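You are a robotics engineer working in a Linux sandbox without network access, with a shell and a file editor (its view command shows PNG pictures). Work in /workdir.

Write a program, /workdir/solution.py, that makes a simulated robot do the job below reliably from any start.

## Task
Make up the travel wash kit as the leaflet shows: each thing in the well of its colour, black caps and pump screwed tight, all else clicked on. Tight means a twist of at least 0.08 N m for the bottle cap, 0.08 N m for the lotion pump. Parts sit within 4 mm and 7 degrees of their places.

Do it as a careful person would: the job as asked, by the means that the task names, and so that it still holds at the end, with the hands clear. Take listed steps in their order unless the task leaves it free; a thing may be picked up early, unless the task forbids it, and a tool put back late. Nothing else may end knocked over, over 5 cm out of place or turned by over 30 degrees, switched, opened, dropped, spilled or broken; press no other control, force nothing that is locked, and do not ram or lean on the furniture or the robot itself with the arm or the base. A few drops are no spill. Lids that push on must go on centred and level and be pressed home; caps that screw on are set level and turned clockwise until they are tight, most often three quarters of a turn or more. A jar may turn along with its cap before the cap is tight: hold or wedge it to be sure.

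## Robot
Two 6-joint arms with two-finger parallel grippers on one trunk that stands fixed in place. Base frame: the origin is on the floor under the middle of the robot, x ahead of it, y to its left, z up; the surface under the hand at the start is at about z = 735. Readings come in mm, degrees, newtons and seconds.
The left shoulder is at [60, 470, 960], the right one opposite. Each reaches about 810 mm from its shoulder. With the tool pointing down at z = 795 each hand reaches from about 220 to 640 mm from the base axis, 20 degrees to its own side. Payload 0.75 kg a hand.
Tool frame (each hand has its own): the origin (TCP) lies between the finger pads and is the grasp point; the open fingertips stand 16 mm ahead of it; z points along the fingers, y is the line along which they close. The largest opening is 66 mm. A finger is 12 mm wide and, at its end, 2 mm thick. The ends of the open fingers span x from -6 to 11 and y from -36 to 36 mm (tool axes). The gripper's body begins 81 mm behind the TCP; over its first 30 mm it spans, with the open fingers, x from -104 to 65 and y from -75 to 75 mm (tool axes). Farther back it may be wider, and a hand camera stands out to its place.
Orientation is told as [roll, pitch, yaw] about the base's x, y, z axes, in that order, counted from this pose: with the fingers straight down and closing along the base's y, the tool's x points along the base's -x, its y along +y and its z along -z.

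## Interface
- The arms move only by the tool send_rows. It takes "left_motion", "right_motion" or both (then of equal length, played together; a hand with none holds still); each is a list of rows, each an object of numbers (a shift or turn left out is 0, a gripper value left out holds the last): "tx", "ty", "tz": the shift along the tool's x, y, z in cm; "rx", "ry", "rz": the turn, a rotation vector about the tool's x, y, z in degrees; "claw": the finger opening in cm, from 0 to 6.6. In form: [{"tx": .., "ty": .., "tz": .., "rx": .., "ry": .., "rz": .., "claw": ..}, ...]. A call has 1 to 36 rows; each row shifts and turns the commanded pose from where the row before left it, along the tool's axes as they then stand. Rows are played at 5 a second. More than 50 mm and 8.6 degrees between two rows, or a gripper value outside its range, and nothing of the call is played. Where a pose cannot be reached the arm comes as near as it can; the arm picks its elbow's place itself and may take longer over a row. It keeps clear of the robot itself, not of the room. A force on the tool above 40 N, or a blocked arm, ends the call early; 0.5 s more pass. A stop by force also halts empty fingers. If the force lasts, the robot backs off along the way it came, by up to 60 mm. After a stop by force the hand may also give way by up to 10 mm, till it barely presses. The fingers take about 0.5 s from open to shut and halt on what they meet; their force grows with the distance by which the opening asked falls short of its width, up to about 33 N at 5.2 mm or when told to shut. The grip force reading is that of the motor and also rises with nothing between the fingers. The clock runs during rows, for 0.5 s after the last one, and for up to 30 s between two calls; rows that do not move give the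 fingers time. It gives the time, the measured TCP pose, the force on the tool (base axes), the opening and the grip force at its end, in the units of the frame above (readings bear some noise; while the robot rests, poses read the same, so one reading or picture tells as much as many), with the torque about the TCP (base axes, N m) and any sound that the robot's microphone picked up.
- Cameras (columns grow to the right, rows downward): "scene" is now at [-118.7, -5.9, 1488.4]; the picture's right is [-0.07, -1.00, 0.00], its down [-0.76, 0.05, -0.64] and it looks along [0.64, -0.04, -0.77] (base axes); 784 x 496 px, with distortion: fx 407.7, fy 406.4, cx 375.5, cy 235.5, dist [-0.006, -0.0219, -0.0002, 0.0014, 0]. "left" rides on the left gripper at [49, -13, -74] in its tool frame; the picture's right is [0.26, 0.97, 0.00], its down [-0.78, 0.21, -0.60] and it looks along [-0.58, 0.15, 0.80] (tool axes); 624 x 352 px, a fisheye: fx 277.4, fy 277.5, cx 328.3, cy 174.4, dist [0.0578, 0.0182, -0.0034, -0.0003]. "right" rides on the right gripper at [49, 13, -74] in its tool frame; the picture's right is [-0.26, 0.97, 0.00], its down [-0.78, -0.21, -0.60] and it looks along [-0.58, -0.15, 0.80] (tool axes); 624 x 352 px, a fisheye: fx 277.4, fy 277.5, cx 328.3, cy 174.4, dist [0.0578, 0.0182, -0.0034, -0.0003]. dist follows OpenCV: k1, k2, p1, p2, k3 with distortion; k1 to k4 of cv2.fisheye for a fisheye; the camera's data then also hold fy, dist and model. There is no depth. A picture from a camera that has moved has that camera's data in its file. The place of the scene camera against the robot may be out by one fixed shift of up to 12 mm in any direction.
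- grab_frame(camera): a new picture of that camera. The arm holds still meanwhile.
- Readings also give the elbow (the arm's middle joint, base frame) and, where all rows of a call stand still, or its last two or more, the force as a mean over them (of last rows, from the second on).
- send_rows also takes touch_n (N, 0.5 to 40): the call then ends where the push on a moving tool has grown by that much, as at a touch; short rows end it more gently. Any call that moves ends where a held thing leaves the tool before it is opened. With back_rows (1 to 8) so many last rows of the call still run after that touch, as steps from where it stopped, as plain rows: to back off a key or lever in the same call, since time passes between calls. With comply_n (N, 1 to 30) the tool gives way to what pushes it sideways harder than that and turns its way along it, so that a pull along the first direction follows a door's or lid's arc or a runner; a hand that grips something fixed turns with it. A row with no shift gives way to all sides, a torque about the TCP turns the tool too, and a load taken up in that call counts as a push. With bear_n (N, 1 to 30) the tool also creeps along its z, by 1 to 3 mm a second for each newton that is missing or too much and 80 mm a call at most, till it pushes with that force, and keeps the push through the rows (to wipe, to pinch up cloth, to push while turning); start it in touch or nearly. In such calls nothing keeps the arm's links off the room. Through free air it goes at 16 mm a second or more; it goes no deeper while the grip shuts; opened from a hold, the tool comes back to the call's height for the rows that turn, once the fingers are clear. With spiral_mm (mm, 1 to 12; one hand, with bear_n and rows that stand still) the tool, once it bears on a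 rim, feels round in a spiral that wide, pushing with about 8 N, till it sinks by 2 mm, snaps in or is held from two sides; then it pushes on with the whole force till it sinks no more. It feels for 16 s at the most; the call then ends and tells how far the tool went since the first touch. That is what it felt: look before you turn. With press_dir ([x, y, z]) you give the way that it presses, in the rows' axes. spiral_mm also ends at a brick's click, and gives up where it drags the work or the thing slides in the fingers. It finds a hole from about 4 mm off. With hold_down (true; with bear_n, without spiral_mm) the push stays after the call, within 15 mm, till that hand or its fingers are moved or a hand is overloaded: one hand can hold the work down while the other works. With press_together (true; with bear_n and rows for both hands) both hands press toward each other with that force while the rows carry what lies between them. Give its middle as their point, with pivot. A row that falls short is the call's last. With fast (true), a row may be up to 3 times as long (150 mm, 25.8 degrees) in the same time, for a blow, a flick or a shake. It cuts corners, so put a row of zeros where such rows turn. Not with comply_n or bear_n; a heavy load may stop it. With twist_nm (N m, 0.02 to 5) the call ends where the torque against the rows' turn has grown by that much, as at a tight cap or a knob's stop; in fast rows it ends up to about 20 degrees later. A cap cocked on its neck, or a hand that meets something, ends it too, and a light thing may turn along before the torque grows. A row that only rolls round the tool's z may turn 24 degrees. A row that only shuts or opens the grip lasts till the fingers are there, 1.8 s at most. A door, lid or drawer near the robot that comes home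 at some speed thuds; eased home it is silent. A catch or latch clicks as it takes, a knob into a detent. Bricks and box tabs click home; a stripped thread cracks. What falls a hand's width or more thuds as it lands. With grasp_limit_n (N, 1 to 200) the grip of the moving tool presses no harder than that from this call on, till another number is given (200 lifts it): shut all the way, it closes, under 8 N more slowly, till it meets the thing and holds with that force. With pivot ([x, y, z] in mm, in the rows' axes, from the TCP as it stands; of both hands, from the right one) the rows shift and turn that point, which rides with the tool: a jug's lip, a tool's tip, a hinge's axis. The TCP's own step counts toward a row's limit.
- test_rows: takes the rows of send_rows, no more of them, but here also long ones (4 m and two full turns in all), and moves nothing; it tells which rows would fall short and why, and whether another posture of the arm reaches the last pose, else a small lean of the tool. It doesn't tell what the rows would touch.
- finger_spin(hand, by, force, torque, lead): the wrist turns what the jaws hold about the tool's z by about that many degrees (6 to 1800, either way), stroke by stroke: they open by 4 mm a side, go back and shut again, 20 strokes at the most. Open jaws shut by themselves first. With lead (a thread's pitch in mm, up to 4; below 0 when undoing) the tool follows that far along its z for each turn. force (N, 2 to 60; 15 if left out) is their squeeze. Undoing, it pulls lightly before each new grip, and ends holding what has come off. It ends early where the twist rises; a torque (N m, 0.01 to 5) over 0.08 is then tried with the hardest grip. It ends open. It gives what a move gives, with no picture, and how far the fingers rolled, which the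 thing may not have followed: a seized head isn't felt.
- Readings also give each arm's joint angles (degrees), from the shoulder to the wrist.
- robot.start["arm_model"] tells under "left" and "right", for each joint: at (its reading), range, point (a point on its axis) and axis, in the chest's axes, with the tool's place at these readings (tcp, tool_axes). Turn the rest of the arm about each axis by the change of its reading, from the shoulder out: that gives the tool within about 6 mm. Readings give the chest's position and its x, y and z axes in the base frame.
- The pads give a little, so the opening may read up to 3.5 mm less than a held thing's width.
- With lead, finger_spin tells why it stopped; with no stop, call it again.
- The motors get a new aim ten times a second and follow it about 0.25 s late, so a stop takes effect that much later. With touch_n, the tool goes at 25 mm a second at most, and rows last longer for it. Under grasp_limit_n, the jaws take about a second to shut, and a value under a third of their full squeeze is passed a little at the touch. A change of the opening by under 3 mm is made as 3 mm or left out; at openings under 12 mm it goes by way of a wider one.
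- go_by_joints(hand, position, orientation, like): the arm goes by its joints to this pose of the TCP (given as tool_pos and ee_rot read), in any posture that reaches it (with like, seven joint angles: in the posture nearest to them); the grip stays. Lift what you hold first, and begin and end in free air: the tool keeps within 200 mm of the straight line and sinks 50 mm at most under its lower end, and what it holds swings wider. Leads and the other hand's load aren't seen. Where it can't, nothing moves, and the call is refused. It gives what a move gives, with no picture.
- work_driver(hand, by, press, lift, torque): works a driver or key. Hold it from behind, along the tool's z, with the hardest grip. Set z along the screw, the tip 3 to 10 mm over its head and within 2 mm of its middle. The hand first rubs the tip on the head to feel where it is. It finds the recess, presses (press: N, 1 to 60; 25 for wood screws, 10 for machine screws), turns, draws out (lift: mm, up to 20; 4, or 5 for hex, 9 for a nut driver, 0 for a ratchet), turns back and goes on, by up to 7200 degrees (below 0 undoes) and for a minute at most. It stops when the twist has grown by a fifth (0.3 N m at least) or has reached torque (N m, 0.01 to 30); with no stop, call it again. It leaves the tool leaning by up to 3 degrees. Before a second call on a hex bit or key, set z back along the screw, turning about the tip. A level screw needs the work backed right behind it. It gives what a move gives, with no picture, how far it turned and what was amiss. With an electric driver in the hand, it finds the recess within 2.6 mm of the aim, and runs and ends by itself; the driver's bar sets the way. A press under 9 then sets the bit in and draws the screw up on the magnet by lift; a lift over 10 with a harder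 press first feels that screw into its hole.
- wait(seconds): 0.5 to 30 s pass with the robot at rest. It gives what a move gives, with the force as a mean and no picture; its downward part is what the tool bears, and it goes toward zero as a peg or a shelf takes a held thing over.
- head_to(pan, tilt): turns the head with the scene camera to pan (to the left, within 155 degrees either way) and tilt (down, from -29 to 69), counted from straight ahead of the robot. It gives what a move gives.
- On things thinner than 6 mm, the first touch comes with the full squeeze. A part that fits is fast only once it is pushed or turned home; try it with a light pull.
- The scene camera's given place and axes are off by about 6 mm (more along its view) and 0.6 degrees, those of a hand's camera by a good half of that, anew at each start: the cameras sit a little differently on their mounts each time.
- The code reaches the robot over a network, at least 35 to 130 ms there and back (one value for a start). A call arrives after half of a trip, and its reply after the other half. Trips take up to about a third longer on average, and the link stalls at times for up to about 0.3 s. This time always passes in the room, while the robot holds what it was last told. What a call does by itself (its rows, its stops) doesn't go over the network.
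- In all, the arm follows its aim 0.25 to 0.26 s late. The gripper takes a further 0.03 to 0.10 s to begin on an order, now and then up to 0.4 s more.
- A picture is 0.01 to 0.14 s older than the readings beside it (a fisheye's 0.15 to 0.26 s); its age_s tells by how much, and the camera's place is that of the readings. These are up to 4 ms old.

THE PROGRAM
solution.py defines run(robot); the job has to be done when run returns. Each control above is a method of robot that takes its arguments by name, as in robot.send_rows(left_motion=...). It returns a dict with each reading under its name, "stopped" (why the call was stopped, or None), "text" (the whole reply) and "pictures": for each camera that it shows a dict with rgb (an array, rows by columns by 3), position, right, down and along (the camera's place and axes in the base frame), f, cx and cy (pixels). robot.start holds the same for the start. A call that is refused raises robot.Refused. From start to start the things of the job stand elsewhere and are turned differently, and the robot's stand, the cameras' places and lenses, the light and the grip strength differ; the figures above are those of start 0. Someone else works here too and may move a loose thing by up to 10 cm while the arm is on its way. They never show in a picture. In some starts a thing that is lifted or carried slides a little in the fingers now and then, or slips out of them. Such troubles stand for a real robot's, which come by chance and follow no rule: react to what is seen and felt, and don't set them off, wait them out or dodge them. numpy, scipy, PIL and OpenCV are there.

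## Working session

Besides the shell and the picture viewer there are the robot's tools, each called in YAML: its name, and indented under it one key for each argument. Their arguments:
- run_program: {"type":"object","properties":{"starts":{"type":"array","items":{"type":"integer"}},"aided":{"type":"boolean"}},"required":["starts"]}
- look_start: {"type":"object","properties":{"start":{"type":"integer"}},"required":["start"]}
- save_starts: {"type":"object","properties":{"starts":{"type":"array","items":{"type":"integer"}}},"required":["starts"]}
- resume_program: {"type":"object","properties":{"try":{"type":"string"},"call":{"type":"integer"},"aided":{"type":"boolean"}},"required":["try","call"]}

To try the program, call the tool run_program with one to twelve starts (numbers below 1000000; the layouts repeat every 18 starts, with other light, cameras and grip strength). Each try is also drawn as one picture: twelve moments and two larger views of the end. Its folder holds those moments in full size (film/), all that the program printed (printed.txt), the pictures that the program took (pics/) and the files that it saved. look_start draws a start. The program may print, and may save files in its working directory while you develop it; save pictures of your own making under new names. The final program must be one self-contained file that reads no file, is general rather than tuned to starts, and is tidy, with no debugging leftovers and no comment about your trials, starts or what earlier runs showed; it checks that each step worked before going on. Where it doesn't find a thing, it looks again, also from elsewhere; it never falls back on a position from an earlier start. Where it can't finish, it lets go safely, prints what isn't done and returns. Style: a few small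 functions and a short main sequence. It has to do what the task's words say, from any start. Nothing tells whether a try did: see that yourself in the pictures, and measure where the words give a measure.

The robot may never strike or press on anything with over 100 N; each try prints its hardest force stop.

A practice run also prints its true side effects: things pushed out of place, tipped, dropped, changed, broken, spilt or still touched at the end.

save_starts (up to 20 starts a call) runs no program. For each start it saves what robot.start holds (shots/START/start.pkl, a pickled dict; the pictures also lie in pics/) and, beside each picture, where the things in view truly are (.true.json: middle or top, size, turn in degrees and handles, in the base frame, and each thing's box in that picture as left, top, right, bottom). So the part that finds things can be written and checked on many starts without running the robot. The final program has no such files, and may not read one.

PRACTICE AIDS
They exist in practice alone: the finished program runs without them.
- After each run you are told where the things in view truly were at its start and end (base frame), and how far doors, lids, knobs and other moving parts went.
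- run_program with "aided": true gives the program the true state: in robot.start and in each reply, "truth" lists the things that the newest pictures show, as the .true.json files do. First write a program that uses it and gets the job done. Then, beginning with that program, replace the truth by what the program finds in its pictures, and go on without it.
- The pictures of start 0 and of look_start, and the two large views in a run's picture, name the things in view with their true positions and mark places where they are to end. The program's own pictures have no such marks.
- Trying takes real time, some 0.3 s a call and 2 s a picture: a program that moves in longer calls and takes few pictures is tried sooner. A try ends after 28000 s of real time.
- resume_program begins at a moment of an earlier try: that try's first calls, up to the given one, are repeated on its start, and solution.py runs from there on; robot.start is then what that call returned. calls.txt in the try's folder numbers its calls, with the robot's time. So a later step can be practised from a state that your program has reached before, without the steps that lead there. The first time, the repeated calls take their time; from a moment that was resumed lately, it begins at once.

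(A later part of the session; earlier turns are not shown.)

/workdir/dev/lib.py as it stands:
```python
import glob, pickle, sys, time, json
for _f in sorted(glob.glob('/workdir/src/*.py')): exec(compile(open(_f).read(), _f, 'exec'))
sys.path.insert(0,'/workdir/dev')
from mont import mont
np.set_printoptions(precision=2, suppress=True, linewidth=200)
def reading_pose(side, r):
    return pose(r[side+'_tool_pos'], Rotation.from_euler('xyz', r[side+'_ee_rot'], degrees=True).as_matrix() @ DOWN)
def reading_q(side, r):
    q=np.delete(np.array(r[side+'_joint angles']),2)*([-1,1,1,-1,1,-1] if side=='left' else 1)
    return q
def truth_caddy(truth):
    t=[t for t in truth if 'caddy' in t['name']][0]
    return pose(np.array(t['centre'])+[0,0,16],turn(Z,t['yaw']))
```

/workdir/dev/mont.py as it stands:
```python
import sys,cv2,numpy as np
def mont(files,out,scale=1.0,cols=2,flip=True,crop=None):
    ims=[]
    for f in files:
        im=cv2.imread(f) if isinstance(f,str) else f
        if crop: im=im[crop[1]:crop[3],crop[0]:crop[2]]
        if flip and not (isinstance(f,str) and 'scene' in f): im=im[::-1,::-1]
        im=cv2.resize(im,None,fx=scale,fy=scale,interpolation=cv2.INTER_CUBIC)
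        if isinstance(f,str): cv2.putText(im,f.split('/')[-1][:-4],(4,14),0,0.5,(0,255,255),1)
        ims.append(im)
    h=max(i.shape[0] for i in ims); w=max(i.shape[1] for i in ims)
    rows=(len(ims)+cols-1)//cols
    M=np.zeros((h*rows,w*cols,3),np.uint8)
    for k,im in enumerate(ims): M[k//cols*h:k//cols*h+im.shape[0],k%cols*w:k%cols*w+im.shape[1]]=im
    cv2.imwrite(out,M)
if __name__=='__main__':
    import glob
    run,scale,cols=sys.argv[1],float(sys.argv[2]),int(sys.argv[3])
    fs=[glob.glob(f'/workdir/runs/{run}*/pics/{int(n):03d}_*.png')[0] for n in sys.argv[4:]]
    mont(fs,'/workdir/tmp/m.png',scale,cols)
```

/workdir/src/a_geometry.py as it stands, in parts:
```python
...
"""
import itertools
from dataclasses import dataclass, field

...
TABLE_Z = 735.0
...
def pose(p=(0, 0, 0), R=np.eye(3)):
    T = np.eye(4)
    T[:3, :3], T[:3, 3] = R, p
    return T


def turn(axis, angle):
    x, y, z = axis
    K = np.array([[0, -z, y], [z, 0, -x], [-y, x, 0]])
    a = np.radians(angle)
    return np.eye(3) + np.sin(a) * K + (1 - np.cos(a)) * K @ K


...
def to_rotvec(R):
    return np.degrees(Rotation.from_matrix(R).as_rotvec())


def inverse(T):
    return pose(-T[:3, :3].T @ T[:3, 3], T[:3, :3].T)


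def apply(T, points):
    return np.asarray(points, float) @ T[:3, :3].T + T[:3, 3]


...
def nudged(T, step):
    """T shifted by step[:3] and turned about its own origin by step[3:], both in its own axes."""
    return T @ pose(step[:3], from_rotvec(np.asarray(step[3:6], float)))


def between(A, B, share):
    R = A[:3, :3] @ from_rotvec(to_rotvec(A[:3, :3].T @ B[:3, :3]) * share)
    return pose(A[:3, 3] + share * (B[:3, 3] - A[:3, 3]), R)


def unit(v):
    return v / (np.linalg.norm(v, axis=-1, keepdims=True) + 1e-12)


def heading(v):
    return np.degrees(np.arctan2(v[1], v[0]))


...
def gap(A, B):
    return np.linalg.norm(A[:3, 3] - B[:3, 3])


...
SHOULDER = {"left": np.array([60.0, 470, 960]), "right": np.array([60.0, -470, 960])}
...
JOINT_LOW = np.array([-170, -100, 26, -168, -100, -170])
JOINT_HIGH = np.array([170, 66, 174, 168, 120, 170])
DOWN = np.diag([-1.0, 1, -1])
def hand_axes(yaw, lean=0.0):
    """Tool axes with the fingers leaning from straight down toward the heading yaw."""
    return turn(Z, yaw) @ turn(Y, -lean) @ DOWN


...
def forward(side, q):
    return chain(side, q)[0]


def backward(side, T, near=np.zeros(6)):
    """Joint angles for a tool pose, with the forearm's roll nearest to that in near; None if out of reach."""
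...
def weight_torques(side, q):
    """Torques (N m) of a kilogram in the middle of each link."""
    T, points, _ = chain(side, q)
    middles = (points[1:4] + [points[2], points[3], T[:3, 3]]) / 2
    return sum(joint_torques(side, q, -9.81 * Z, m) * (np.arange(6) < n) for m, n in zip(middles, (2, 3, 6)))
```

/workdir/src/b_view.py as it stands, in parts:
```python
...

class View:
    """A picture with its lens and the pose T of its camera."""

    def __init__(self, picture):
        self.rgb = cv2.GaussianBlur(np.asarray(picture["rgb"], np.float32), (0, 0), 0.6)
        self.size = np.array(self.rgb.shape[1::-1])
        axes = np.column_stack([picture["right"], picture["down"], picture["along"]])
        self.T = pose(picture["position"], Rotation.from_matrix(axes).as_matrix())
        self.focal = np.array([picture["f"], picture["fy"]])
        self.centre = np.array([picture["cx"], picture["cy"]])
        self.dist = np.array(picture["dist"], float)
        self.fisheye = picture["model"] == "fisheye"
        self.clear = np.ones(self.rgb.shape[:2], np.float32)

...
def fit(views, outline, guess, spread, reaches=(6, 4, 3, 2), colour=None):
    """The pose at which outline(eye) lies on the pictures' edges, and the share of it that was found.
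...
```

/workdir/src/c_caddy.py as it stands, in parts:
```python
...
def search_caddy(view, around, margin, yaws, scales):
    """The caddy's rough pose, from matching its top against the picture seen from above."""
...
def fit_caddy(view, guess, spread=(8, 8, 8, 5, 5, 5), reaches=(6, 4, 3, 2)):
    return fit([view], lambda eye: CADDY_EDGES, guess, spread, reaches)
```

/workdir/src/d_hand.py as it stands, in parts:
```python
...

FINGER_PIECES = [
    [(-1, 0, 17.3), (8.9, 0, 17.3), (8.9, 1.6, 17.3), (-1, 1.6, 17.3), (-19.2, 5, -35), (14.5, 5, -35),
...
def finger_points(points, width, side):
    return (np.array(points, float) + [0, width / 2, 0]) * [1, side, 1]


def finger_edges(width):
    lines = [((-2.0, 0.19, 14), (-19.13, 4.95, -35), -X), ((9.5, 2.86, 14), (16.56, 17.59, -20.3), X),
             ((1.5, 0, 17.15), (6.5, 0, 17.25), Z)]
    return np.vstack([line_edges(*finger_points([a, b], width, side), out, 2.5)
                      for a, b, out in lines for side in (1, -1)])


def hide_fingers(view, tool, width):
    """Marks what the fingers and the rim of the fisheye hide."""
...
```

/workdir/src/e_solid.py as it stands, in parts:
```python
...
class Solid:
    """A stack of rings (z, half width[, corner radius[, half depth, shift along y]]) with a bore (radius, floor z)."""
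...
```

View /workdir/tmp/m.png

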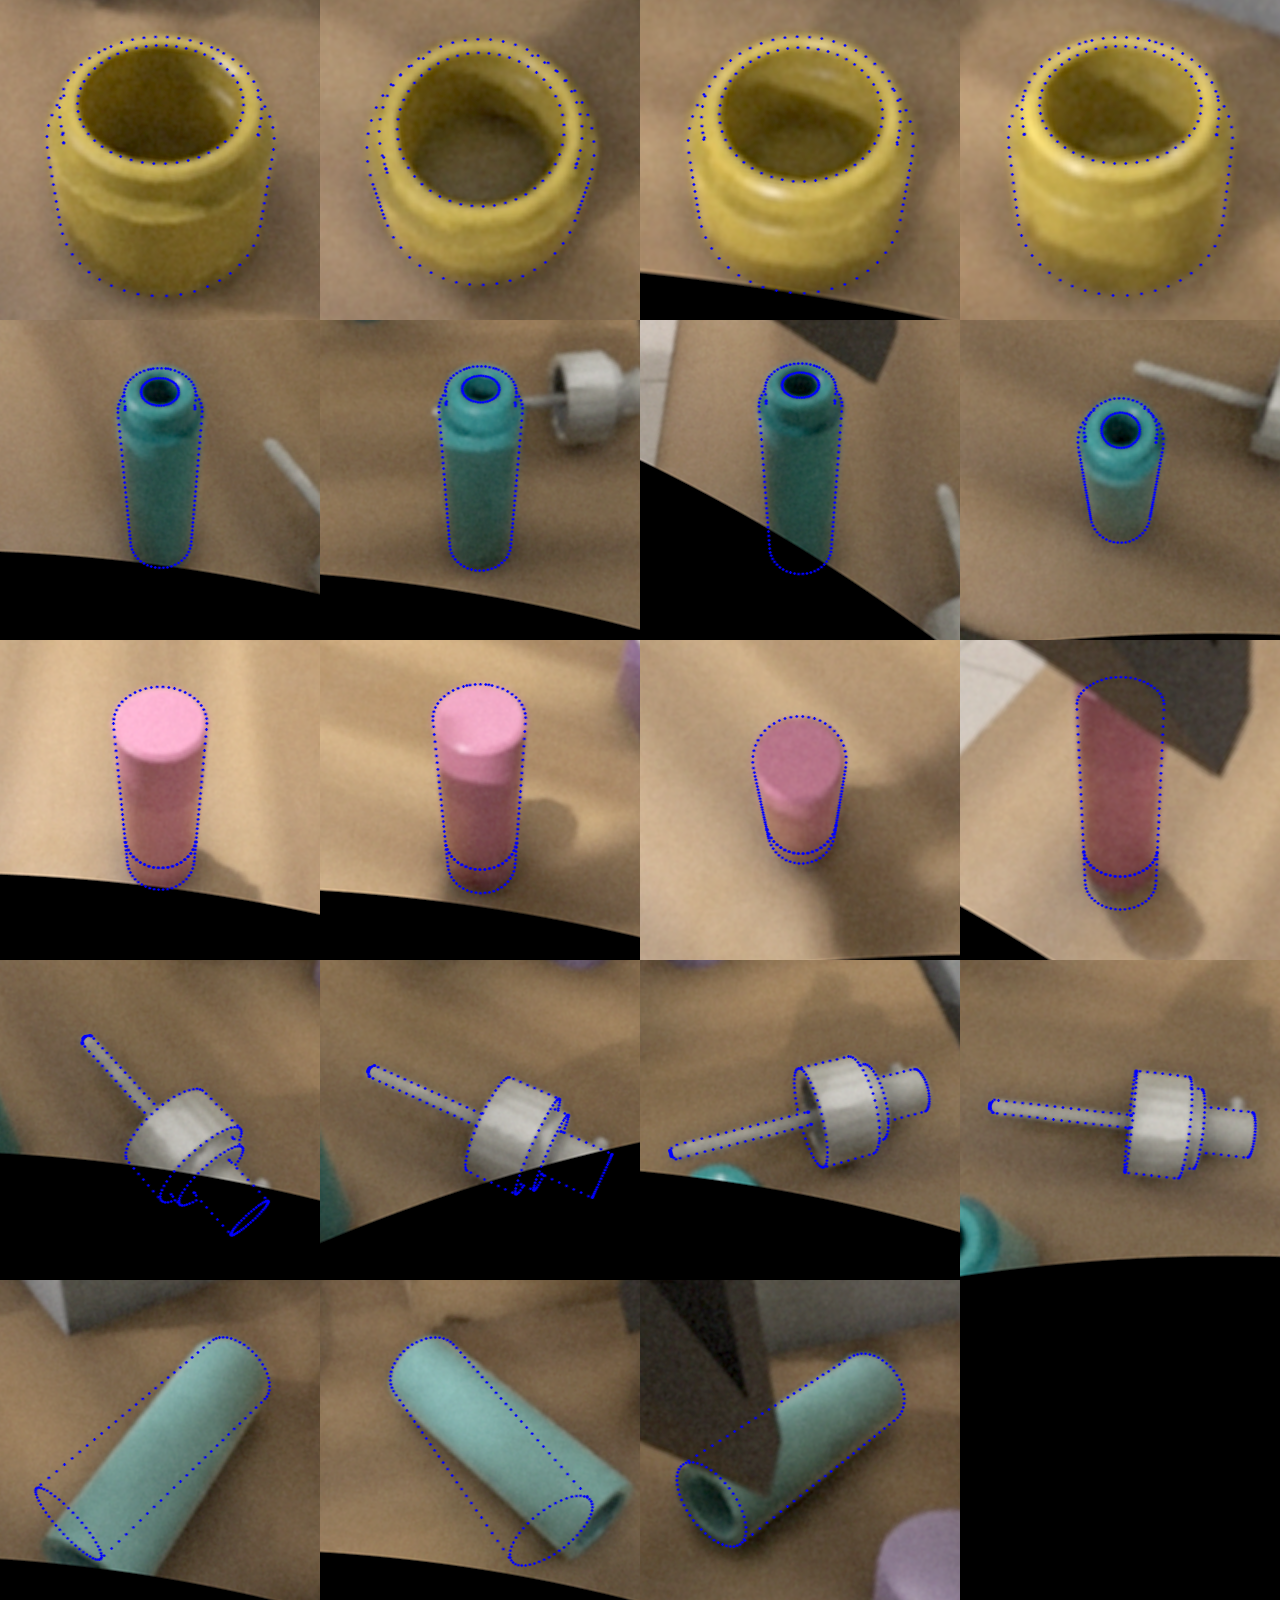

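```bash
cd /workdir
python3 - <<'EOF'
import pickle,numpy as np
s=pickle.load(open('shots/0/start.pkl','rb'))
print(s.keys()); 
for j in s['arm_model']['right']['joints'] if 'joints' in s['arm_model']['right'] else [s['arm_model']['right']]: print(j)
p=s['pictures']['left']; print({k:v for k,v in p.items() if k!='rgb'})
EOF
python3 - <<'EOF'
exec(open('/workdir/dev/lib.py').read())
LOG=pickle.load(open('/workdir/runs/005_start1/log.pkl','rb'))
ims=[np.array(list(d['pictures'].values())[0]['rgb'])[...,::-1] for k,d in LOG if k=='pic' and d['tag']=='hand']
g=lambda im:np.clip((im/255.)**.6*255,0,255).astype(np.uint8)
mont([g(ims[0][::-1,::-1]),g(ims[2][::-1,::-1])],'/workdir/tmp/m.png',1,2,False)
EOF
```

```text
dict_keys(['stopped', 'text', 'time', 'left_tool_pos', 'left_ee_rot', 'left_contact_force', 'left_moment', 'left_grip_width', 'left_grip_force', 'left_joint angles', 'left_elbow', 'right_tool_pos', 'right_ee_rot', 'right_contact_force', 'right_moment', 'right_grip_width', 'right_grip_force', 'right_joint angles', 'right_elbow', 'chest position', 'chest axes', 'head pan, tilt', 'pictures', 'arm_model'])
{'at': [40.96, 9.15, 0.0, 88.09, -0.05, 83.43, 40.81], 'range': [[-175.0, 175.0], [-104.0, 70.0], [0.0, 0.0], [2.0, 178.0], [-175.0, 175.0], [-105.0, 126.0], [-175.0, 175.0]], 'point': [[60.0, -470.0, -48.0], [60.0, -470.0, 0.0], [60.0, -470.0, 0.0], [140.4, -400.2, 286.7], [290.3, -270.1, 261.5], [365.2, -205.1, 248.8], [364.3, -206.0, 144.1]], 'axis': [[0.0, 0.0, 1.0], [-0.6556, 0.7551, 0.0], [0.0, 0.0, 0.0], [-0.6556, 0.7551, 0.0], [0.7491, 0.6503, -0.1262], [-0.6557, 0.755, -0.0009], [-0.0084, -0.0085, -0.9999]], 'slides': [False, False, False, False, False, False, False], 'tcp': [363.6, -206.8, 49.1], 'tool_axes': [[-1.0, -0.002, 0.0076], [-0.0021, 1.0, -0.0085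], [-0.0076, -0.0085, -0.9999]]}
{'position': array([ 277.3,  129.7, 1134. ]), 'right': array([-0.2565,  0.9665,  0.0138]), 'down': array([0.7809, 0.1988, 0.5921]), 'along': array([ 0.5696,  0.1627, -0.8057]), 'f': 277.4, 'cx': 328.3, 'cy': 174.4, 'fy': 277.5, 'dist': array([ 0.0578,  0.0182, -0.0034, -0.0003]), 'model': 'fisheye', 'age_s': 0.185}
```

View /workdir/tmp/m.png

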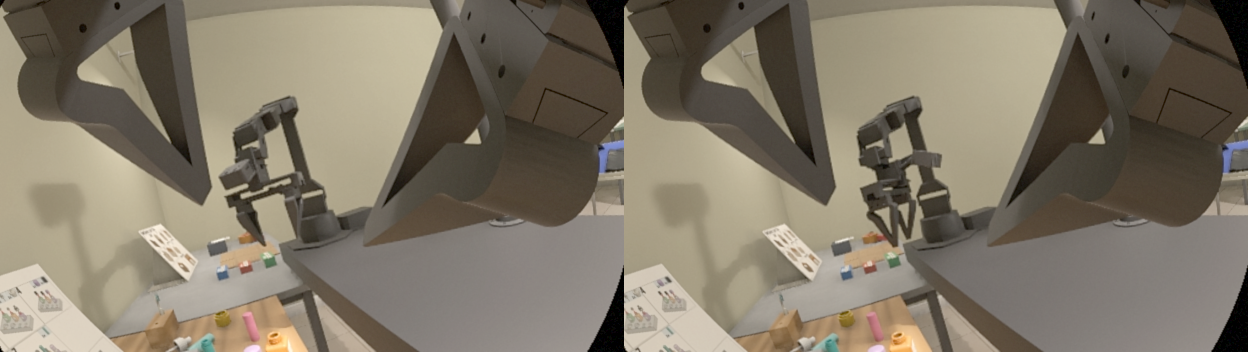

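```bash
cd /workdir && cat >> src/e_solid.py <<'EOF'


def cylinder(radius, height):
    return Solid((0, radius), (height, radius))


def box(half_x, half_y, low, high):
    return Solid((low, half_x, 0.5, half_y), (high, half_x, 0.5, half_y))


def bottle(neck):
    return Solid((0, 14.5, 2), (0.7, 16.2, 3.4), (2.5, 16.9, 4.2), (62, 16.9, 4.2), (64.8, 15.8, 3.2), (66, 13, 1),
                 (66, neck), (77.3, neck), (78, neck - 0.7), bore=(7.1, 60))


def jar(radius, shoulder, neck, height, bore):
    return Solid((0, radius - 1), (1, radius), (shoulder - 0.7, radius), (shoulder, radius - 0.7), (shoulder, neck),
                 (height - 0.7, neck), (height, neck - 0.7), bore=(bore, 5))
EOF
cat > src/f_things.py <<'EOF'
# ---------------------------------------------------------------- the things of the kit
# A thing's frame lies at the bottom of its axis as it stands in the finished kit.

@dataclass(eq=False)
class Thing:
    name: str
    shape: Solid
    colour: str = ""
    width: float = 0.0        # between the fingers
    grip_from: float = 0.0    # the lowest height on it that the fingertips may have
    base: "Thing" = None      # what it goes on; None for a well
    level: float = 0.0        # its height on that when it is home
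    fixing: str = "well"      # well, click or screw
    symmetry: int = 0         # degrees after which it looks the same; 0 if it is round
    T: np.ndarray = None
    done: bool = False

    @property
    def middle(self):
        return apply(self.T, Z * (self.shape.low + self.shape.high) / 2)

    def distance(self, points):
        return self.shape.distance(apply(inverse(self.T), points))


NOZZLE = Solid((0, 6.2), (6.6, 7.2), (6.6, 9.6), (11.7, 9.6), (11.7, 4), (17, 1.8))
PUMP = Solid((-43, 1), (-42, 2), (0, 2), (0, 15.5), (16.3, 15.5), (16.3, 12.2), (20.6, 12.2), (20.6, 7), (37, 7))
POT = jar(19, 23, 16.3, 31, 13.4)


def kit():
    """The things in the order of the leaflet's steps."""
    green, orange, purple = (Thing(f"{name} bottle", bottle(neck), colour, 34, 44, level=-28, symmetry=180)
                             for name, colour, neck in (("shampoo", "green", 10.4), ("conditioner", "orange", 10.4),
                                                        ("lotion", "purple", 12.2)))
    pump = Thing("lotion pump", PUMP, "white", 31, 3, purple, 66, "screw")
    pots = [Thing(f"{name} cream pot", POT, colour, 33, 24, level=-20) for name, colour in (("day", "yellow"), ("night", "blue"))]
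    handle = Thing("toothbrush handle", jar(10, 63, 8.2, 71, 4), "teal", 20, 45, level=-28)
    return [green, orange, purple,
            *(Thing("bottle nozzle", NOZZLE, "white", 19, 7, b, 71.4, "click") for b in (green, orange)), pump,
            *(Thing("bottle cap", cylinder(14, 25), "black", 28, 10, b, 66, "screw") for b in (green, orange)),
            Thing("pump cover", cylinder(15.5, 24), "lilac", 31, 10, pump, 16.3, "click"),
            *pots, handle, Thing("lip balm", cylinder(10, 62), "pink", 20, 45, level=-28),
            *(Thing("pot lid", cylinder(19.5, 11), "white", 39, 3, pot, 23, "click") for pot in pots),
            Thing("brush cover", cylinder(11, 64), "mint", 22, 40, handle, 63, "click")]
EOF
cat > src/g_arm.py <<'EOF'
# ---------------------------------------------------------------- one arm
# The motors' readings are off by a few degrees and the joints trail their aims by their friction.
# An Arm learns the first and allows for the second, so that its users deal in true poses only.

ERROR_SPREAD = np.array([2, 1, 1, 4, 3, 4, 0.1, 0.1, 0.3, 3, 3, 3, 0.4, 0.4, 0.4])  # joints, sag, camera mount
HOME = np.array([0, -8, 108, 0, 80, 0.0])


def picture_pose(picture):
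    axes = np.column_stack([picture["right"], picture["down"], picture["along"]])
    return pose(picture["position"], Rotation.from_matrix(axes).as_matrix())


def rows_between(A, B):
    step = inverse(A) @ B
    n = int(max(gap(A, B) / 48, np.linalg.norm(to_rotvec(step[:3, :3])) / 8.3)) + 1
    poses = [between(A, B, k / n) for k in range(n + 1)]
    steps = [inverse(a) @ b for a, b in zip(poses, poses[1:])]
    return [dict(zip(("tx", "ty", "tz", "rx", "ry", "rz"), map(float, np.r_[s[:3, 3] / 10, to_rotvec(s[:3, :3])])))
            for s in steps]


class Arm:
    def __init__(self, robot, side):
        self.robot, self.side = robot, side
        self.errors = np.zeros(len(ERROR_SPREAD))
        self.way = np.ones(6)  # the direction in which each joint moved last
        self.trail = np.zeros((2, 6))  # what lag() has missed, for each direction
        self.take(robot.start)
        self.aim = self.read_pose
        self.nominal_mount = inverse(self.read_pose) @ picture_pose(robot.start["pictures"][side])

    def take(self, reply):
        position, rpy, angles = (reply[f"{self.side}_{key}"] for key in ("tool_pos", "ee_rot", "joint angles"))
        self.read_pose = pose(position, Rotation.from_euler("xyz", rpy, degrees=True).as_matrix() @ DOWN)
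        angles = np.delete(angles, 2) * ([-1, 1, 1, -1, 1, -1] if self.side == "left" else 1)
        exact = backward(self.side, self.read_pose, angles)
        self.read = exact if exact is not None and abs(exact - angles).max() < 1 else angles
        self.width, self.reply = reply[f"{self.side}_grip_width"], reply

    def offsets(self, read, errors):
        sag = (weight_torques(self.side, read) - [0, 8, 4, 0, 0, 0])[[1, 2, 4]] * errors[6:9]
        return errors[:6] + [0, sag[0], sag[1], 0, sag[2], 0]

    def mount(self, errors):
        return pose(errors[9:12]) @ nudged(self.nominal_mount, np.r_[0, 0, 0, errors[12:]])

    def camera(self, read, errors):
        return forward(self.side, read + self.offsets(read, errors)) @ self.mount(errors)

    @property
    def q(self):
        return self.read + self.offsets(self.read, self.errors)

    @property
    def tool(self):
        return forward(self.side, self.q)

    def look(self):
        view = View(self.robot.grab_frame(camera=self.side)["pictures"][self.side])
        view.T, view.tool, view.read = self.camera(self.read, self.errors), self.tool, self.read
        hide_fingers(view, view.tool, self.width)
        return view

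    def lag(self, q):
        """How far each joint comes to rest from its aim."""
        load = weight_torques(self.side, q)[1] - 8.6
        middle = np.array([0, 0.5 + 0.19 * load, 0, 0, 0, 0])
        friction = np.array([0.1, 1.13 + 0.06 * load, 0.45, 0.15, 0.15, 0.15])
        return middle - self.way * friction + np.where(self.way > 0, *self.trail)

    def rows_to(self, q, extra=0.0):
        """Rows that bring the joints to rest at q; extra is added to their aims."""
        aim = forward(self.side, q - self.offsets(q - self.errors[:6], self.errors) - self.lag(q) + extra)
        rows, self.aim = rows_between(self.aim, aim), aim
        return rows

    def send(self, rows, **options):
        """Plays the rows; returns why they were stopped, or None."""
        for k in range(0, len(rows), 36):
            self.take(self.robot.send_rows(**{f"{self.side}_motion": rows[k:k + 36]}, **options))
            if self.reply["stopped"]:
                self.aim = self.read_pose
                return self.reply["stopped"]
        return None

    def follow(self, path, width=None, rest=1, **options):
        """Goes through the joint angles of path, one for each row, taking up a joint's slack where it turns back."""
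        rows, last = [], self.q
        for q in path:
            way = np.where(abs(q - last) > 0.02, np.sign(q - last), self.way)
            turns_back, self.way = (way != self.way)[1:3].any(), way
            rows += (self.rows_to(last) if turns_back else []) + self.rows_to(q)
            last = q
        if width is not None:
            rows[0]["claw"] = float(np.clip(width, 0, 66)) / 10
        return self.send(rows + [{}] * rest, **options)

    def line(self, target, step):
        """Joint angles along the straight line to a tool pose, in steps that grow and shrink smoothly."""
        start, path = self.tool, [self.q]
        angle = np.linalg.norm(to_rotvec(start[:3, :3].T @ target[:3, :3]))
        for share in eased(max(gap(start, target) / step, angle / 5)):
            path.append(backward(self.side, between(start, target, share), path[-1]))
            if path[-1] is None:
                raise Trouble("out of reach")
        return path[1:]

    def move(self, target, step=12.0, **options):
        return self.follow(self.line(target, step), **options)

    def learn_lag(self, wanted):
        miss = np.clip(self.q - wanted, -0.5, 0.5) * [0.8, 0.8, 0.8, 0, 0, 0]
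        self.trail = np.clip(self.trail + miss * [self.way > 0, self.way < 0], -0.7, 0.7)


class Trouble(Exception):
    """A step did not work."""


def eased(steps):
    n = int(1.3 * steps) + 1
    s = np.arange(1, n + 1) / n
    return 0.4 * s + 0.3 * (1 - np.cos(np.pi * s))
EOF
cat > src/h_room.py <<'EOF'
# ---------------------------------------------------------------- room for the hand

def lattice(xs, ys, zs, step):
    lines = [np.linspace(a, b, int(abs(b - a) / step) + 2) for a, b in (xs, ys, zs)]
    return np.array([p for p in itertools.product(*lines) if any(v in (ends[0], ends[-1]) for v, ends in zip(p, lines))])


FINGER_SKIN = np.vstack([lattice(np.array([-2, 10]) + s * np.array([-17, 10]), (5 * s, 2 + 22 * s), (17 - 52 * s,) * 2, 11)
                         for s in np.linspace(0, 1, 7)] + [lattice((-25, 25), (5, 34), (-44, -75), 17)])
BODY_SKIN = np.vstack([lattice((-28, 28), (-75, 75), (-81, -111), 16), lattice((30, 65), (-32, 32), (-68, -111), 16),
                       lattice((-104, -35), (-32, 32), (-81, -150), 20), lattice((-42, 42), (-48, 48), (-125, -235), 28)])
FINGER_SKIN = np.unique(FINGER_SKIN, axis=0)
FURNITURE = [Thing("table", box(2000, 2000, 0, TABLE_Z), T=pose()), Thing("trunk", box(165, 900, 700, 840), T=pose())]


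def hand_skin(width):
    return np.vstack([finger_points(FINGER_SKIN, width, 1), finger_points(FINGER_SKIN, width, -1), BODY_SKIN])


def clearance(points, obstacles):
    """The least distance from the points to the obstacles; points far from the TCP should be passed shrunk."""
    low, high = points.min(0), points.max(0)
    centre, reach = (low + high) / 2, np.linalg.norm(high - low) / 2
    return min((thing.distance(points).min() for thing in obstacles if thing.distance(centre) < reach + 20), default=99.0)


def within_reach(q):
    return q is not None and (q > JOINT_LOW).all() and (q < JOINT_HIGH).all()


def joint_path(side, corners):
    """Joint angles for each row along straight lines between the corners."""
    fine = np.vstack([np.linspace(a, b, 12, endpoint=False) for a, b in zip(corners, corners[1:])] + [corners[-1]])
    poses = [forward(side, q) for q in fine]
    rows = [max(gap(A, B) / 38, np.linalg.norm(to_rotvec(A[:3, :3].T @ B[:3, :3])) / 6.2, abs(a - b).max() / 7) + 1e-6
            for A, B, a, b in zip(poses, poses[1:], fine, fine[1:])]
    along = np.r_[0, np.cumsum(rows)]
    return np.column_stack([np.interp(eased(along[-1]) * along[-1], along, column) for column in fine.T])


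def travel(arm, goal, obstacles, load=np.zeros((0, 3)), width=None):
    """Goes to the joint angles goal, drawing up and back as far as needed; load is what it holds, in the tool's frame."""
    skin = np.vstack([hand_skin(max(arm.width, width or 0)), load])

    def room(q):
        return clearance(apply(forward(arm.side, q), skin), obstacles)

    def drawn_back(q, share):
        return q + share * (HOME - q) * [0, 1, 1, 1, 1, 0]

    needed, options = min(25.0, room(arm.q) - 1, room(goal) - 1), []
    for share in (0, 0.15, 0.3, 0.5, 0.75, 1):
        path = joint_path(arm.side, [arm.q, drawn_back(arm.q, share), drawn_back(goal, share), goal])
        bulge = np.minimum(np.arange(len(path)), np.arange(len(path))[::-1])
        options.append((min(room(q) - min(needed + 4 * k, 25) for q, k in zip(path, bulge)), path))
        if options[-1][0] > 0:
            break
    spare, path = max(options, key=lambda option: option[0])
    print("   travel", arm.side, "share", share, "spare", round(spare, 1), "needed", round(needed, 1), "rows", len(path))  #DBG
    if spare < -15 or arm.follow(path, width):
        raise Trouble("no free way for the hand")


def park(arm, obstacles):
    outward = 1 if arm.side == "left" else -1
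    travel(arm, np.array([-12 * outward, -30, 125, 0, 85, 0.0]), obstacles, width=66)
EOF
cat > src/i_calib.py <<'EOF'
# ---------------------------------------------------------------- learning the arms' errors

def caddy_viewpoints(arm, caddy, obstacles, n=6):
    """Postures, as unlike each other as can be, from which the hand's camera sees the caddy."""
    found = []
    for yaw, lean, roll, distance in itertools.product((-30, -15, 0, 15, 30), (0, 15, 30), (-55, -25, 0, 25, 55), (220, 270)):
        R = hand_axes(heading(caddy[:3, 3] - SHOULDER[arm.side]) + yaw, lean) @ turn(Z, roll)
        sight = R @ unit(arm.nominal_mount[:3, 2] + 0.15 * Z)
        T = pose(caddy[:3, 3] - distance * sight - R @ arm.nominal_mount[:3, 3], R)
        q = backward(arm.side, T)
        if within_reach(q) and q[4] > 20 and T[2, 3] > TABLE_Z + 150 and clearance(apply(T, hand_skin(66)), obstacles) > 45:
            found.append(q)
    weights = np.array([2, 2, 1.5, 1, 1, 0.5])
    chosen = [min(found, key=lambda q: abs(q[3]) + abs(q[5]))]
    while len(chosen) < n:
        chosen.append(max(found, key=lambda q: min(np.linalg.norm((q - c) * weights) for c in chosen)))
    return chosen[:1] + sorted(chosen[1:], key=lambda q: q[5])


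def fingertip_sighting(arm, view):
    """Where the middle between the fingertips lies in the camera's frame."""
    view.clear = np.ones_like(view.clear)
    T, share, _ = fit([view], lambda eye: finger_edges(arm.width), view.tool, (4, 4, 4, 0.4, 0.4, 0.4), (14, 10, 6, 4, 3, 2))
    print("   fingers", arm.width, apply(inverse(view.T) @ T, FINGERTIP), round(share, 2))  #DBG
    return [apply(inverse(view.T) @ T, FINGERTIP)] if share > 0.7 else []


def solve_errors(arms, sightings, fingertips, caddy):
    """Sets the arms' errors so that all sightings agree, and returns the caddy's pose."""
    n = len(ERROR_SPREAD)

    def misfits(x):
        T, out = nudged(caddy, np.r_[x[-3:-1], 0, 0, 0, x[-1]]), [x[:-3], x[-3:] / 30]
        for k, arm in enumerate(arms):
            errors = x[k * n:k * n + n] * ERROR_SPREAD
            for read, seen in sightings[arm]:
                miss = inverse(T) @ arm.camera(read, errors) @ seen
                out += [miss[:3, 3] / 0.5, to_rotvec(miss[:3, :3]) / 0.15]
            out += [(apply(arm.mount(errors), tip) - FINGERTIP) / 0.3 for tip in fingertips[arm]]
        return np.concatenate(out)

    x = least_squares(misfits, np.zeros(n * len(arms) + 3), loss="soft_l1", f_scale=3).x
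    for k, arm in enumerate(arms):
        arm.errors = x[k * n:k * n + n] * ERROR_SPREAD
        print("   errors", arm.side, arm.errors, len(sightings[arm]))  #DBG
    print("   misfit", misfits(x)[2 * n + 3:].std(), abs(misfits(x)[2 * n + 3:]).max())  #DBG
    return nudged(caddy, np.r_[x[-3:-1], 0, 0, 0, x[-1]])


def calibrate(arms, caddy, obstacles):
    """Looks at the caddy from several sides with each hand; returns its true pose."""
    sightings, fingertips = {arm: [] for arm in arms}, {arm: [] for arm in arms}
    for arm in arms:
        for q, width in zip(caddy_viewpoints(arm, caddy, obstacles), (66, 40, 66, 52, 66, 66)):
            travel(arm, q, obstacles, width=width)
            arm.send([{}])
            view = arm.look()
            fingertips[arm] += fingertip_sighting(arm, copy.copy(view))
            T, share, _ = fit_caddy(view, search_caddy(view, caddy, 50, (-6, -3, 0, 3, 6), (0.92, 0.96, 1, 1.04, 1.08)))
            print("   caddy", round(share, 2))  #DBG
            if share > 0.8:
                sightings[arm].append((view.read, inverse(view.T) @ T))
        park(arm, obstacles)
        if len(sightings[arm]) < 3:
            raise Trouble(f"the {arm.side} hand's camera does not find the caddy")
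    return solve_errors(arms, sightings, fingertips, caddy)
EOF
python3 - <<'EOF'
import re
p='/workdir/src/a_geometry.py'; s=open(p).read().replace("import itertools\n","import copy\nimport itertools\n"); open(p,'w').write(s)
p='/workdir/src/d_hand.py'; s=open(p).read().replace("FINGER_PIECES = [","FINGERTIP = np.array([4.0, 0, 12])  # the point of the tool's frame at which things are held\nFINGER_PIECES = ["); open(p,'w').write(s)
p='/workdir/src/b_view.py'; s=open(p).read().replace('''        axes = np.column_stack([picture["right"], picture["down"], picture["along"]])
        self.T = pose(picture["position"], Rotation.from_matrix(axes).as_matrix())
''','''        self.T = picture_pose(picture)
''').replace('''class View:''','''def picture_pose(picture):
    axes = np.column_stack([picture["right"], picture["down"], picture["along"]])
    return pose(picture["position"], Rotation.from_matrix(axes).as_matrix())


class View:'''); open(p,'w').write(s)
p='/workdir/src/g_arm.py'; s=open(p).read(); a=s.index("def picture_pose"); b=s.index("def rows_between"); s=s[:a]+s[b:]; open(p,'w').write(s)
EOF
cat > dev/build.py <<'EOF'
import glob,sys
parts=[open(f).read().rstrip('\n') for f in sorted(glob.glob('/workdir/src/*.py'))]+[open('/workdir/dev/'+f+'.py').read() for f in sys.argv[1:] if f!='final']
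s='\n\n\n'.join(parts)+'\n'
if 'final' in sys.argv: s=''.join(l for l in s.splitlines(True) if '#DBG' not in l)
compile(s,'solution.py','exec'); open('/workdir/solution.py','w').write(s); print(len(s.splitlines()),'lines')
EOF
cat > dev/x0.py <<'EOF'
import pickle, time
np.set_printoptions(precision=2, suppress=True, linewidth=220)
LOG=[]
def true_world(truth):
    things=kit(); used=set()
    for th in things:
        for i,t in enumerate(truth):
            if t['name']==th.name and i not in used:
                used.add(i); c=np.array(t['centre'])
                if t['tilt']>45: th.T=pose(c,turn(Z,t['yaw'])@turn(Y,90))@pose(-Z*(th.shape.low+th.shape.high)/2)
                else: th.T=pose([c[0],c[1],TABLE_Z],turn(Z,t['yaw']))
                break
    t=[t for t in truth if 'caddy' in t['name']][0]
    C=pose(np.array(t['centre'])+[0,0,16],turn(Z,t['yaw']))
    caddy=Thing('caddy',box(115,65,-32,0),T=C)
    leaflet=Thing('leaflet',Solid((0,260,.5,60,60),(330,260,.5,5,125)),T=C@pose([0,70,-32]))
    return things,caddy,leaflet
def show(arm,tag,target=None):
    r=arm.reply; s=arm.side; T=arm.tool
    aimq=backward(s,arm.aim,arm.read)
    txt=[l for l in r['text'].split('\n') if any(w in l.lower() for w in ('sound','click','heard','felt','went','stop','thud','crack'))]
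    print(tag,'t',r['time'],'p',T[:3,3],*(('err',T[:3,3]-target[:3,3],to_rotvec(T[:3,:3]@target[:3,:3].T)) if target is not None else ()),'e',arm.read-aimq if aimq is not None else None,'F',np.array(r.get(s+'_mean force',r[s+'_contact_force'])),'M',np.array(r[s+'_moment']),'w',arm.width,r[s+'_grip_force'],r['stopped'] or '',*txt)
    LOG.append((tag,dict(side=s,read=arm.read.copy(),q=arm.q,aim=arm.aim.copy(),aimq=aimq,target=target,way=arm.way.copy(),r={k:v for k,v in r.items() if k not in('truth','pictures')})))
def dump(): pickle.dump(LOG,open('log.pkl','wb'))
EOF
cat > dev/x1.py <<'EOF'
def run(robot):
    arms=[Arm(robot,s) for s in ('left','right')]
    things,caddy,leaflet=true_world(robot.start['truth'])
    obs=FURNITURE+[t for t in things if t.T is not None]+[caddy,leaflet]
    for a in arms: park(a,obs); show(a,'park')
    LOG.append(('scene',robot.grab_frame(camera='scene')))
    C=calibrate(arms,caddy.T,obs); print('caddy',C[:3,3]-caddy.T[:3,3],heading(C[:3,0])-heading(caddy.T[:3,0]),arms[0].reply['time']); caddy.T=C
    print('STATE',pickle.dumps(([a.errors for a in arms],C)).hex()[:0])
    pickle.dump(([a.errors for a in arms],C,[a.aim for a in arms],[a.way for a in arms]),open('state.pkl','wb'))
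    rng=np.random.default_rng(1)
    try:
      for a in arms:
        spot=apply(C,[-35 if a.side=='left' else 33,15,0]); R=hand_axes(heading(spot-SHOULDER[a.side]),30)
        at=lambda p:pose(p-R@[4,0,17.3],R)
        if not within_reach(backward(a.side,at(spot))): print('unreach'); continue
        travel(a,backward(a.side,at(spot+60*Z)),obs,width=8); show(a,'above',at(spot+60*Z))
        for k in range(6):
            T=at(spot+(55-8*k)*Z+np.r_[rng.uniform(-1.5,1.5,2),0]); path=a.line(T,4); a.follow(path); show(a,'down',T); a.learn_lag(path[-1])
            if k%2:
                for j in range(2):
                    path=a.line(T,4); a.follow(path); show(a,' fix',T)
        if a.side=='left':
            for z in (8,4,2,0,-2,-4,-8,-12,-16,-20):
                T=at(spot+z*Z); q=backward(a.side,T,a.q); a.follow([q],rest=2); show(a,f'push{z}',T)
        else:
            T=at(spot+4*Z); a.move(T,4,rest=2); show(a,'near',T)
            for f in (3,8,15,22):
                a.send([{}]*8,bear_n=f,press_dir=[float(v) for v in a.aim[:3,:3].T@-Z]); show(a,f'bear{f}',T); print(a.reply['text'][:300] if f==8 else '')
            a.send([{}]*3); show(a,'after',T)
        T=at(spot+40*Z); a.move(T,6); show(a,'up',T); a.send([{}]); v=a.look(); T,sh,n=fit_caddy(v,C); print('caddy now',(inverse(C)@T)[:3,3],to_rotvec((inverse(C)@T)[:3,:3]),sh)
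        park(a,obs)
    finally: dump()
EOF
python3 dev/build.py x0 x1
```

```text
825 lines
```

run_program:
  starts: [0]
  aided: true

```text
start 0: the program ran to its end; ended at 158 s after 91 calls; force stops 0; side effects: none; picture: runs/006_start0/film.png
truly, at the start (base frame, mm): wash kit caddy middle [459.0, -71.0, 751.0], turned -89.0 degrees; shampoo bottle middle [376.0, 338.0, 774.0], turned 157.0 degrees; conditioner bottle middle [396.0, 172.0, 774.0], turned -65.0 degrees; lotion bottle middle [341.0, -44.0, 774.0], turned -143.0 degrees; day cream pot middle [336.0, -131.0, 750.0], turned 9.0 degrees; night cream pot middle [274.0, -157.0, 750.0], turned 88.0 degrees; toothbrush handle middle [251.0, -304.0, 770.0], turned -58.0 degrees; lip balm middle [265.0, -1.0, 766.0], turned 93.0 degrees; bottle nozzle middle [348.0, 114.0, 743.0], turned -118.0 degrees; bottle cap middle [531.0, 309.0, 747.0], turned 20.0 degrees; bottle nozzle middle [411.0, 96.0, 743.0], turned 122.0 degrees; bottle cap middle [335.0, 167.0, 747.0], turned -128.0 degrees; pot lid middle [296.0, 273.0, 740.0], turned 49.0 degrees; pot lid middle [575.0, 207.0, 740.0], turned 82.0 degrees; lotion pump middle [298.0, -332.0, 750.0], turned -87.0 degrees; pump cover middle [404.0, -314.0, 747.0], turned -77.0 degrees
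truly, at the end (base frame, mm): wash kit caddy middle [460.0, -71.0, 751.0], turned -88.0 degrees; shampoo bottle middle [376.0, 338.0, 774.0], turned 157.0 degrees; conditioner bottle middle [396.0, 172.0, 774.0], turned -65.0 degrees; lotion bottle middle [341.0, -44.0, 774.0], turned -143.0 degrees; day cream pot middle [336.0, -131.0, 750.0], turned 9.0 degrees; night cream pot middle [274.0, -157.0, 750.0], turned 88.0 degrees; toothbrush handle middle [251.0, -304.0, 770.0], turned -58.0 degrees; lip balm middle [265.0, -1.0, 766.0], turned 93.0 degrees; bottle nozzle middle [348.0, 114.0, 743.0], turned -118.0 degrees; bottle cap middle [531.0, 309.0, 747.0], turned 20.0 degrees; bottle nozzle middle [411.0, 96.0, 743.0], turned 122.0 degrees; bottle cap middle [335.0, 167.0, 747.0], turned -128.0 degrees; pot lid middle [296.0, 273.0, 740.0], turned 49.0 degrees; pot lid middle [575.0, 207.0, 740.0], turned 82.0 degrees; lotion pump middle [298.0, -332.0, 750.0], turned -87.0 degrees; pump cover middle [404.0, -314.0, 747.0], turned -77.0 degrees
 0.15  0.06] e [-0.26  1.83 -0.66  0.54  0.46 -0.57] F [10.3  8.  -5.5] M [-0.07  0.1   0.  ] w 8.1 0.1 
down t 134.2 p [ 474.86 -109.17  805.09] err [-2.68 -0.57 -1.89] [-0.42  0.58  0.25] e [ 0.13 -0.64 -0.35  0.52  0.75 -0.6 ] F [-1.6 -2.7  3.4] M [-0.18  0.28 -0.02] w 8.1 0.0 
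down t 135.8 p [ 475.98 -106.19  799.39] err [-0.77  0.32  0.41] [-0.23  0.63  0.24] e [-0.25 -0.6   0.    1.18  1.18 -1.25] F [-7.4 -6.9  4.1] M [-0.18  0.28 -0.01] w 8.1 0.0 
 fix t 137.0 p [ 475.32 -104.55  799.33] err [-1.43  1.95  0.34] [0.06 0.22 0.1 ] e [-0.03  1.84 -0.54  0.49  0.43 -0.28] F [11.2  8.2 -5.4] M [-0.19  0.27 -0.05] w 8.1 0.1 
 fix t 138.0 p [ 476.53 -105.76  799.23] err [-0.22  0.74  0.24] [ 0.07  0.22 -0.1 ] e [ 0.15  1.86 -0.57  0.46  0.43 -0.23] F [ 5.2  4.2 -5.8] M [0.06 0.03 0.  ] w 8.1 0.1 
near t 139.9 p [ 477.51 -107.4   788.91] err [0.71 0.54 0.93] [-0.09  0.22  0.14] e [ 0.04 -0.55 -0.81  0.68  0.76 -0.49] F [0.77 1.51 4.11] M [-0.21  0.29 -0.03] w 8.1 0.2 
bear3 t 142.1 p [ 478.41 -107.32  786.43] err [ 1.61  0.63 -1.55] [ 0.05 -0.07  0.19] e [-0.   -0.2  -0.76  0.62  0.05 -0.56] F [-1.96 -0.97  7.52] M [ 0.05 -0.06  0.  ] w 8.1 0.0 

bear8 t 144.3 p [ 479.11 -106.94  786.66] err [ 2.31  1.   -1.33] [ 0.25 -0.29  0.18] e [-0.03 -0.18 -0.73  0.69 -0.3  -0.64] F [-4.69 -3.42 11.3 ] M [-0.12  0.07  0.02] w 8.1 0.1 
time: 144.3
left_tool_pos: [248.9, 431.2, 1018.5]
left_ee_rot: [0.0, 3.0, -9.1]
left_contact_force: [7.4, -2.1, 2.4]
left_mean force: [7.36, -1.8, 2.15]
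left_moment: [-0.1, -0.24, 0.01]
left_grip_width: 66.0
left_grip_force: 0.1
left_joint angles: [11.4, -29.3, 0.0, 125.6, 0.1, 86.7, 2.3]
left_elbow
bear15 t 146.4 p [ 480.   -106.06  786.59] err [ 3.21  1.88 -1.39] [ 0.52 -0.58  0.18] e [-0.02 -0.07 -0.74  0.73 -0.79 -0.67] F [-9.1  -6.84 17.56] M [-0.32  0.35  0.03] w 7.9 0.0 

bear22 t 148.6 p [ 481.99 -104.52  786.65] err [ 5.2   3.43 -1.33] [ 1.06 -1.17  0.18] e [-0.05  0.12 -0.78  0.87 -1.74 -0.81] F [-13.47 -11.1   23.92] M [-0.31  0.4  -0.04] w 8.1 0.2 

after t 149.8 p [ 481.99 -104.52  786.65] err [ 5.2   3.43 -1.33] [ 1.06 -1.17  0.18] e [-0.05  0.12 -0.78  0.87 -1.74 -0.81] F [-15.86 -14.32  26.64] M [-0.33  0.44 -0.02] w 8.1 0.1 
up t 152.7 p [ 477.14 -107.68  800.02] err [  0.35   0.27 -23.96] [-0.14  0.16  0.1 ] e [-0.26  4.74  0.15  0.34 -2.95 -0.44] F [ 1.9  2.2 -6.7] M [ 0.22 -0.18  0.  ] w 8.1 0.0 
caddy now [-0.35  1.27 -0.4 ] [-0.08 -0.01  0.13] 0.9711934156378601
   travel right share 0 spare 10.6 needed 12.3 rows 17
```

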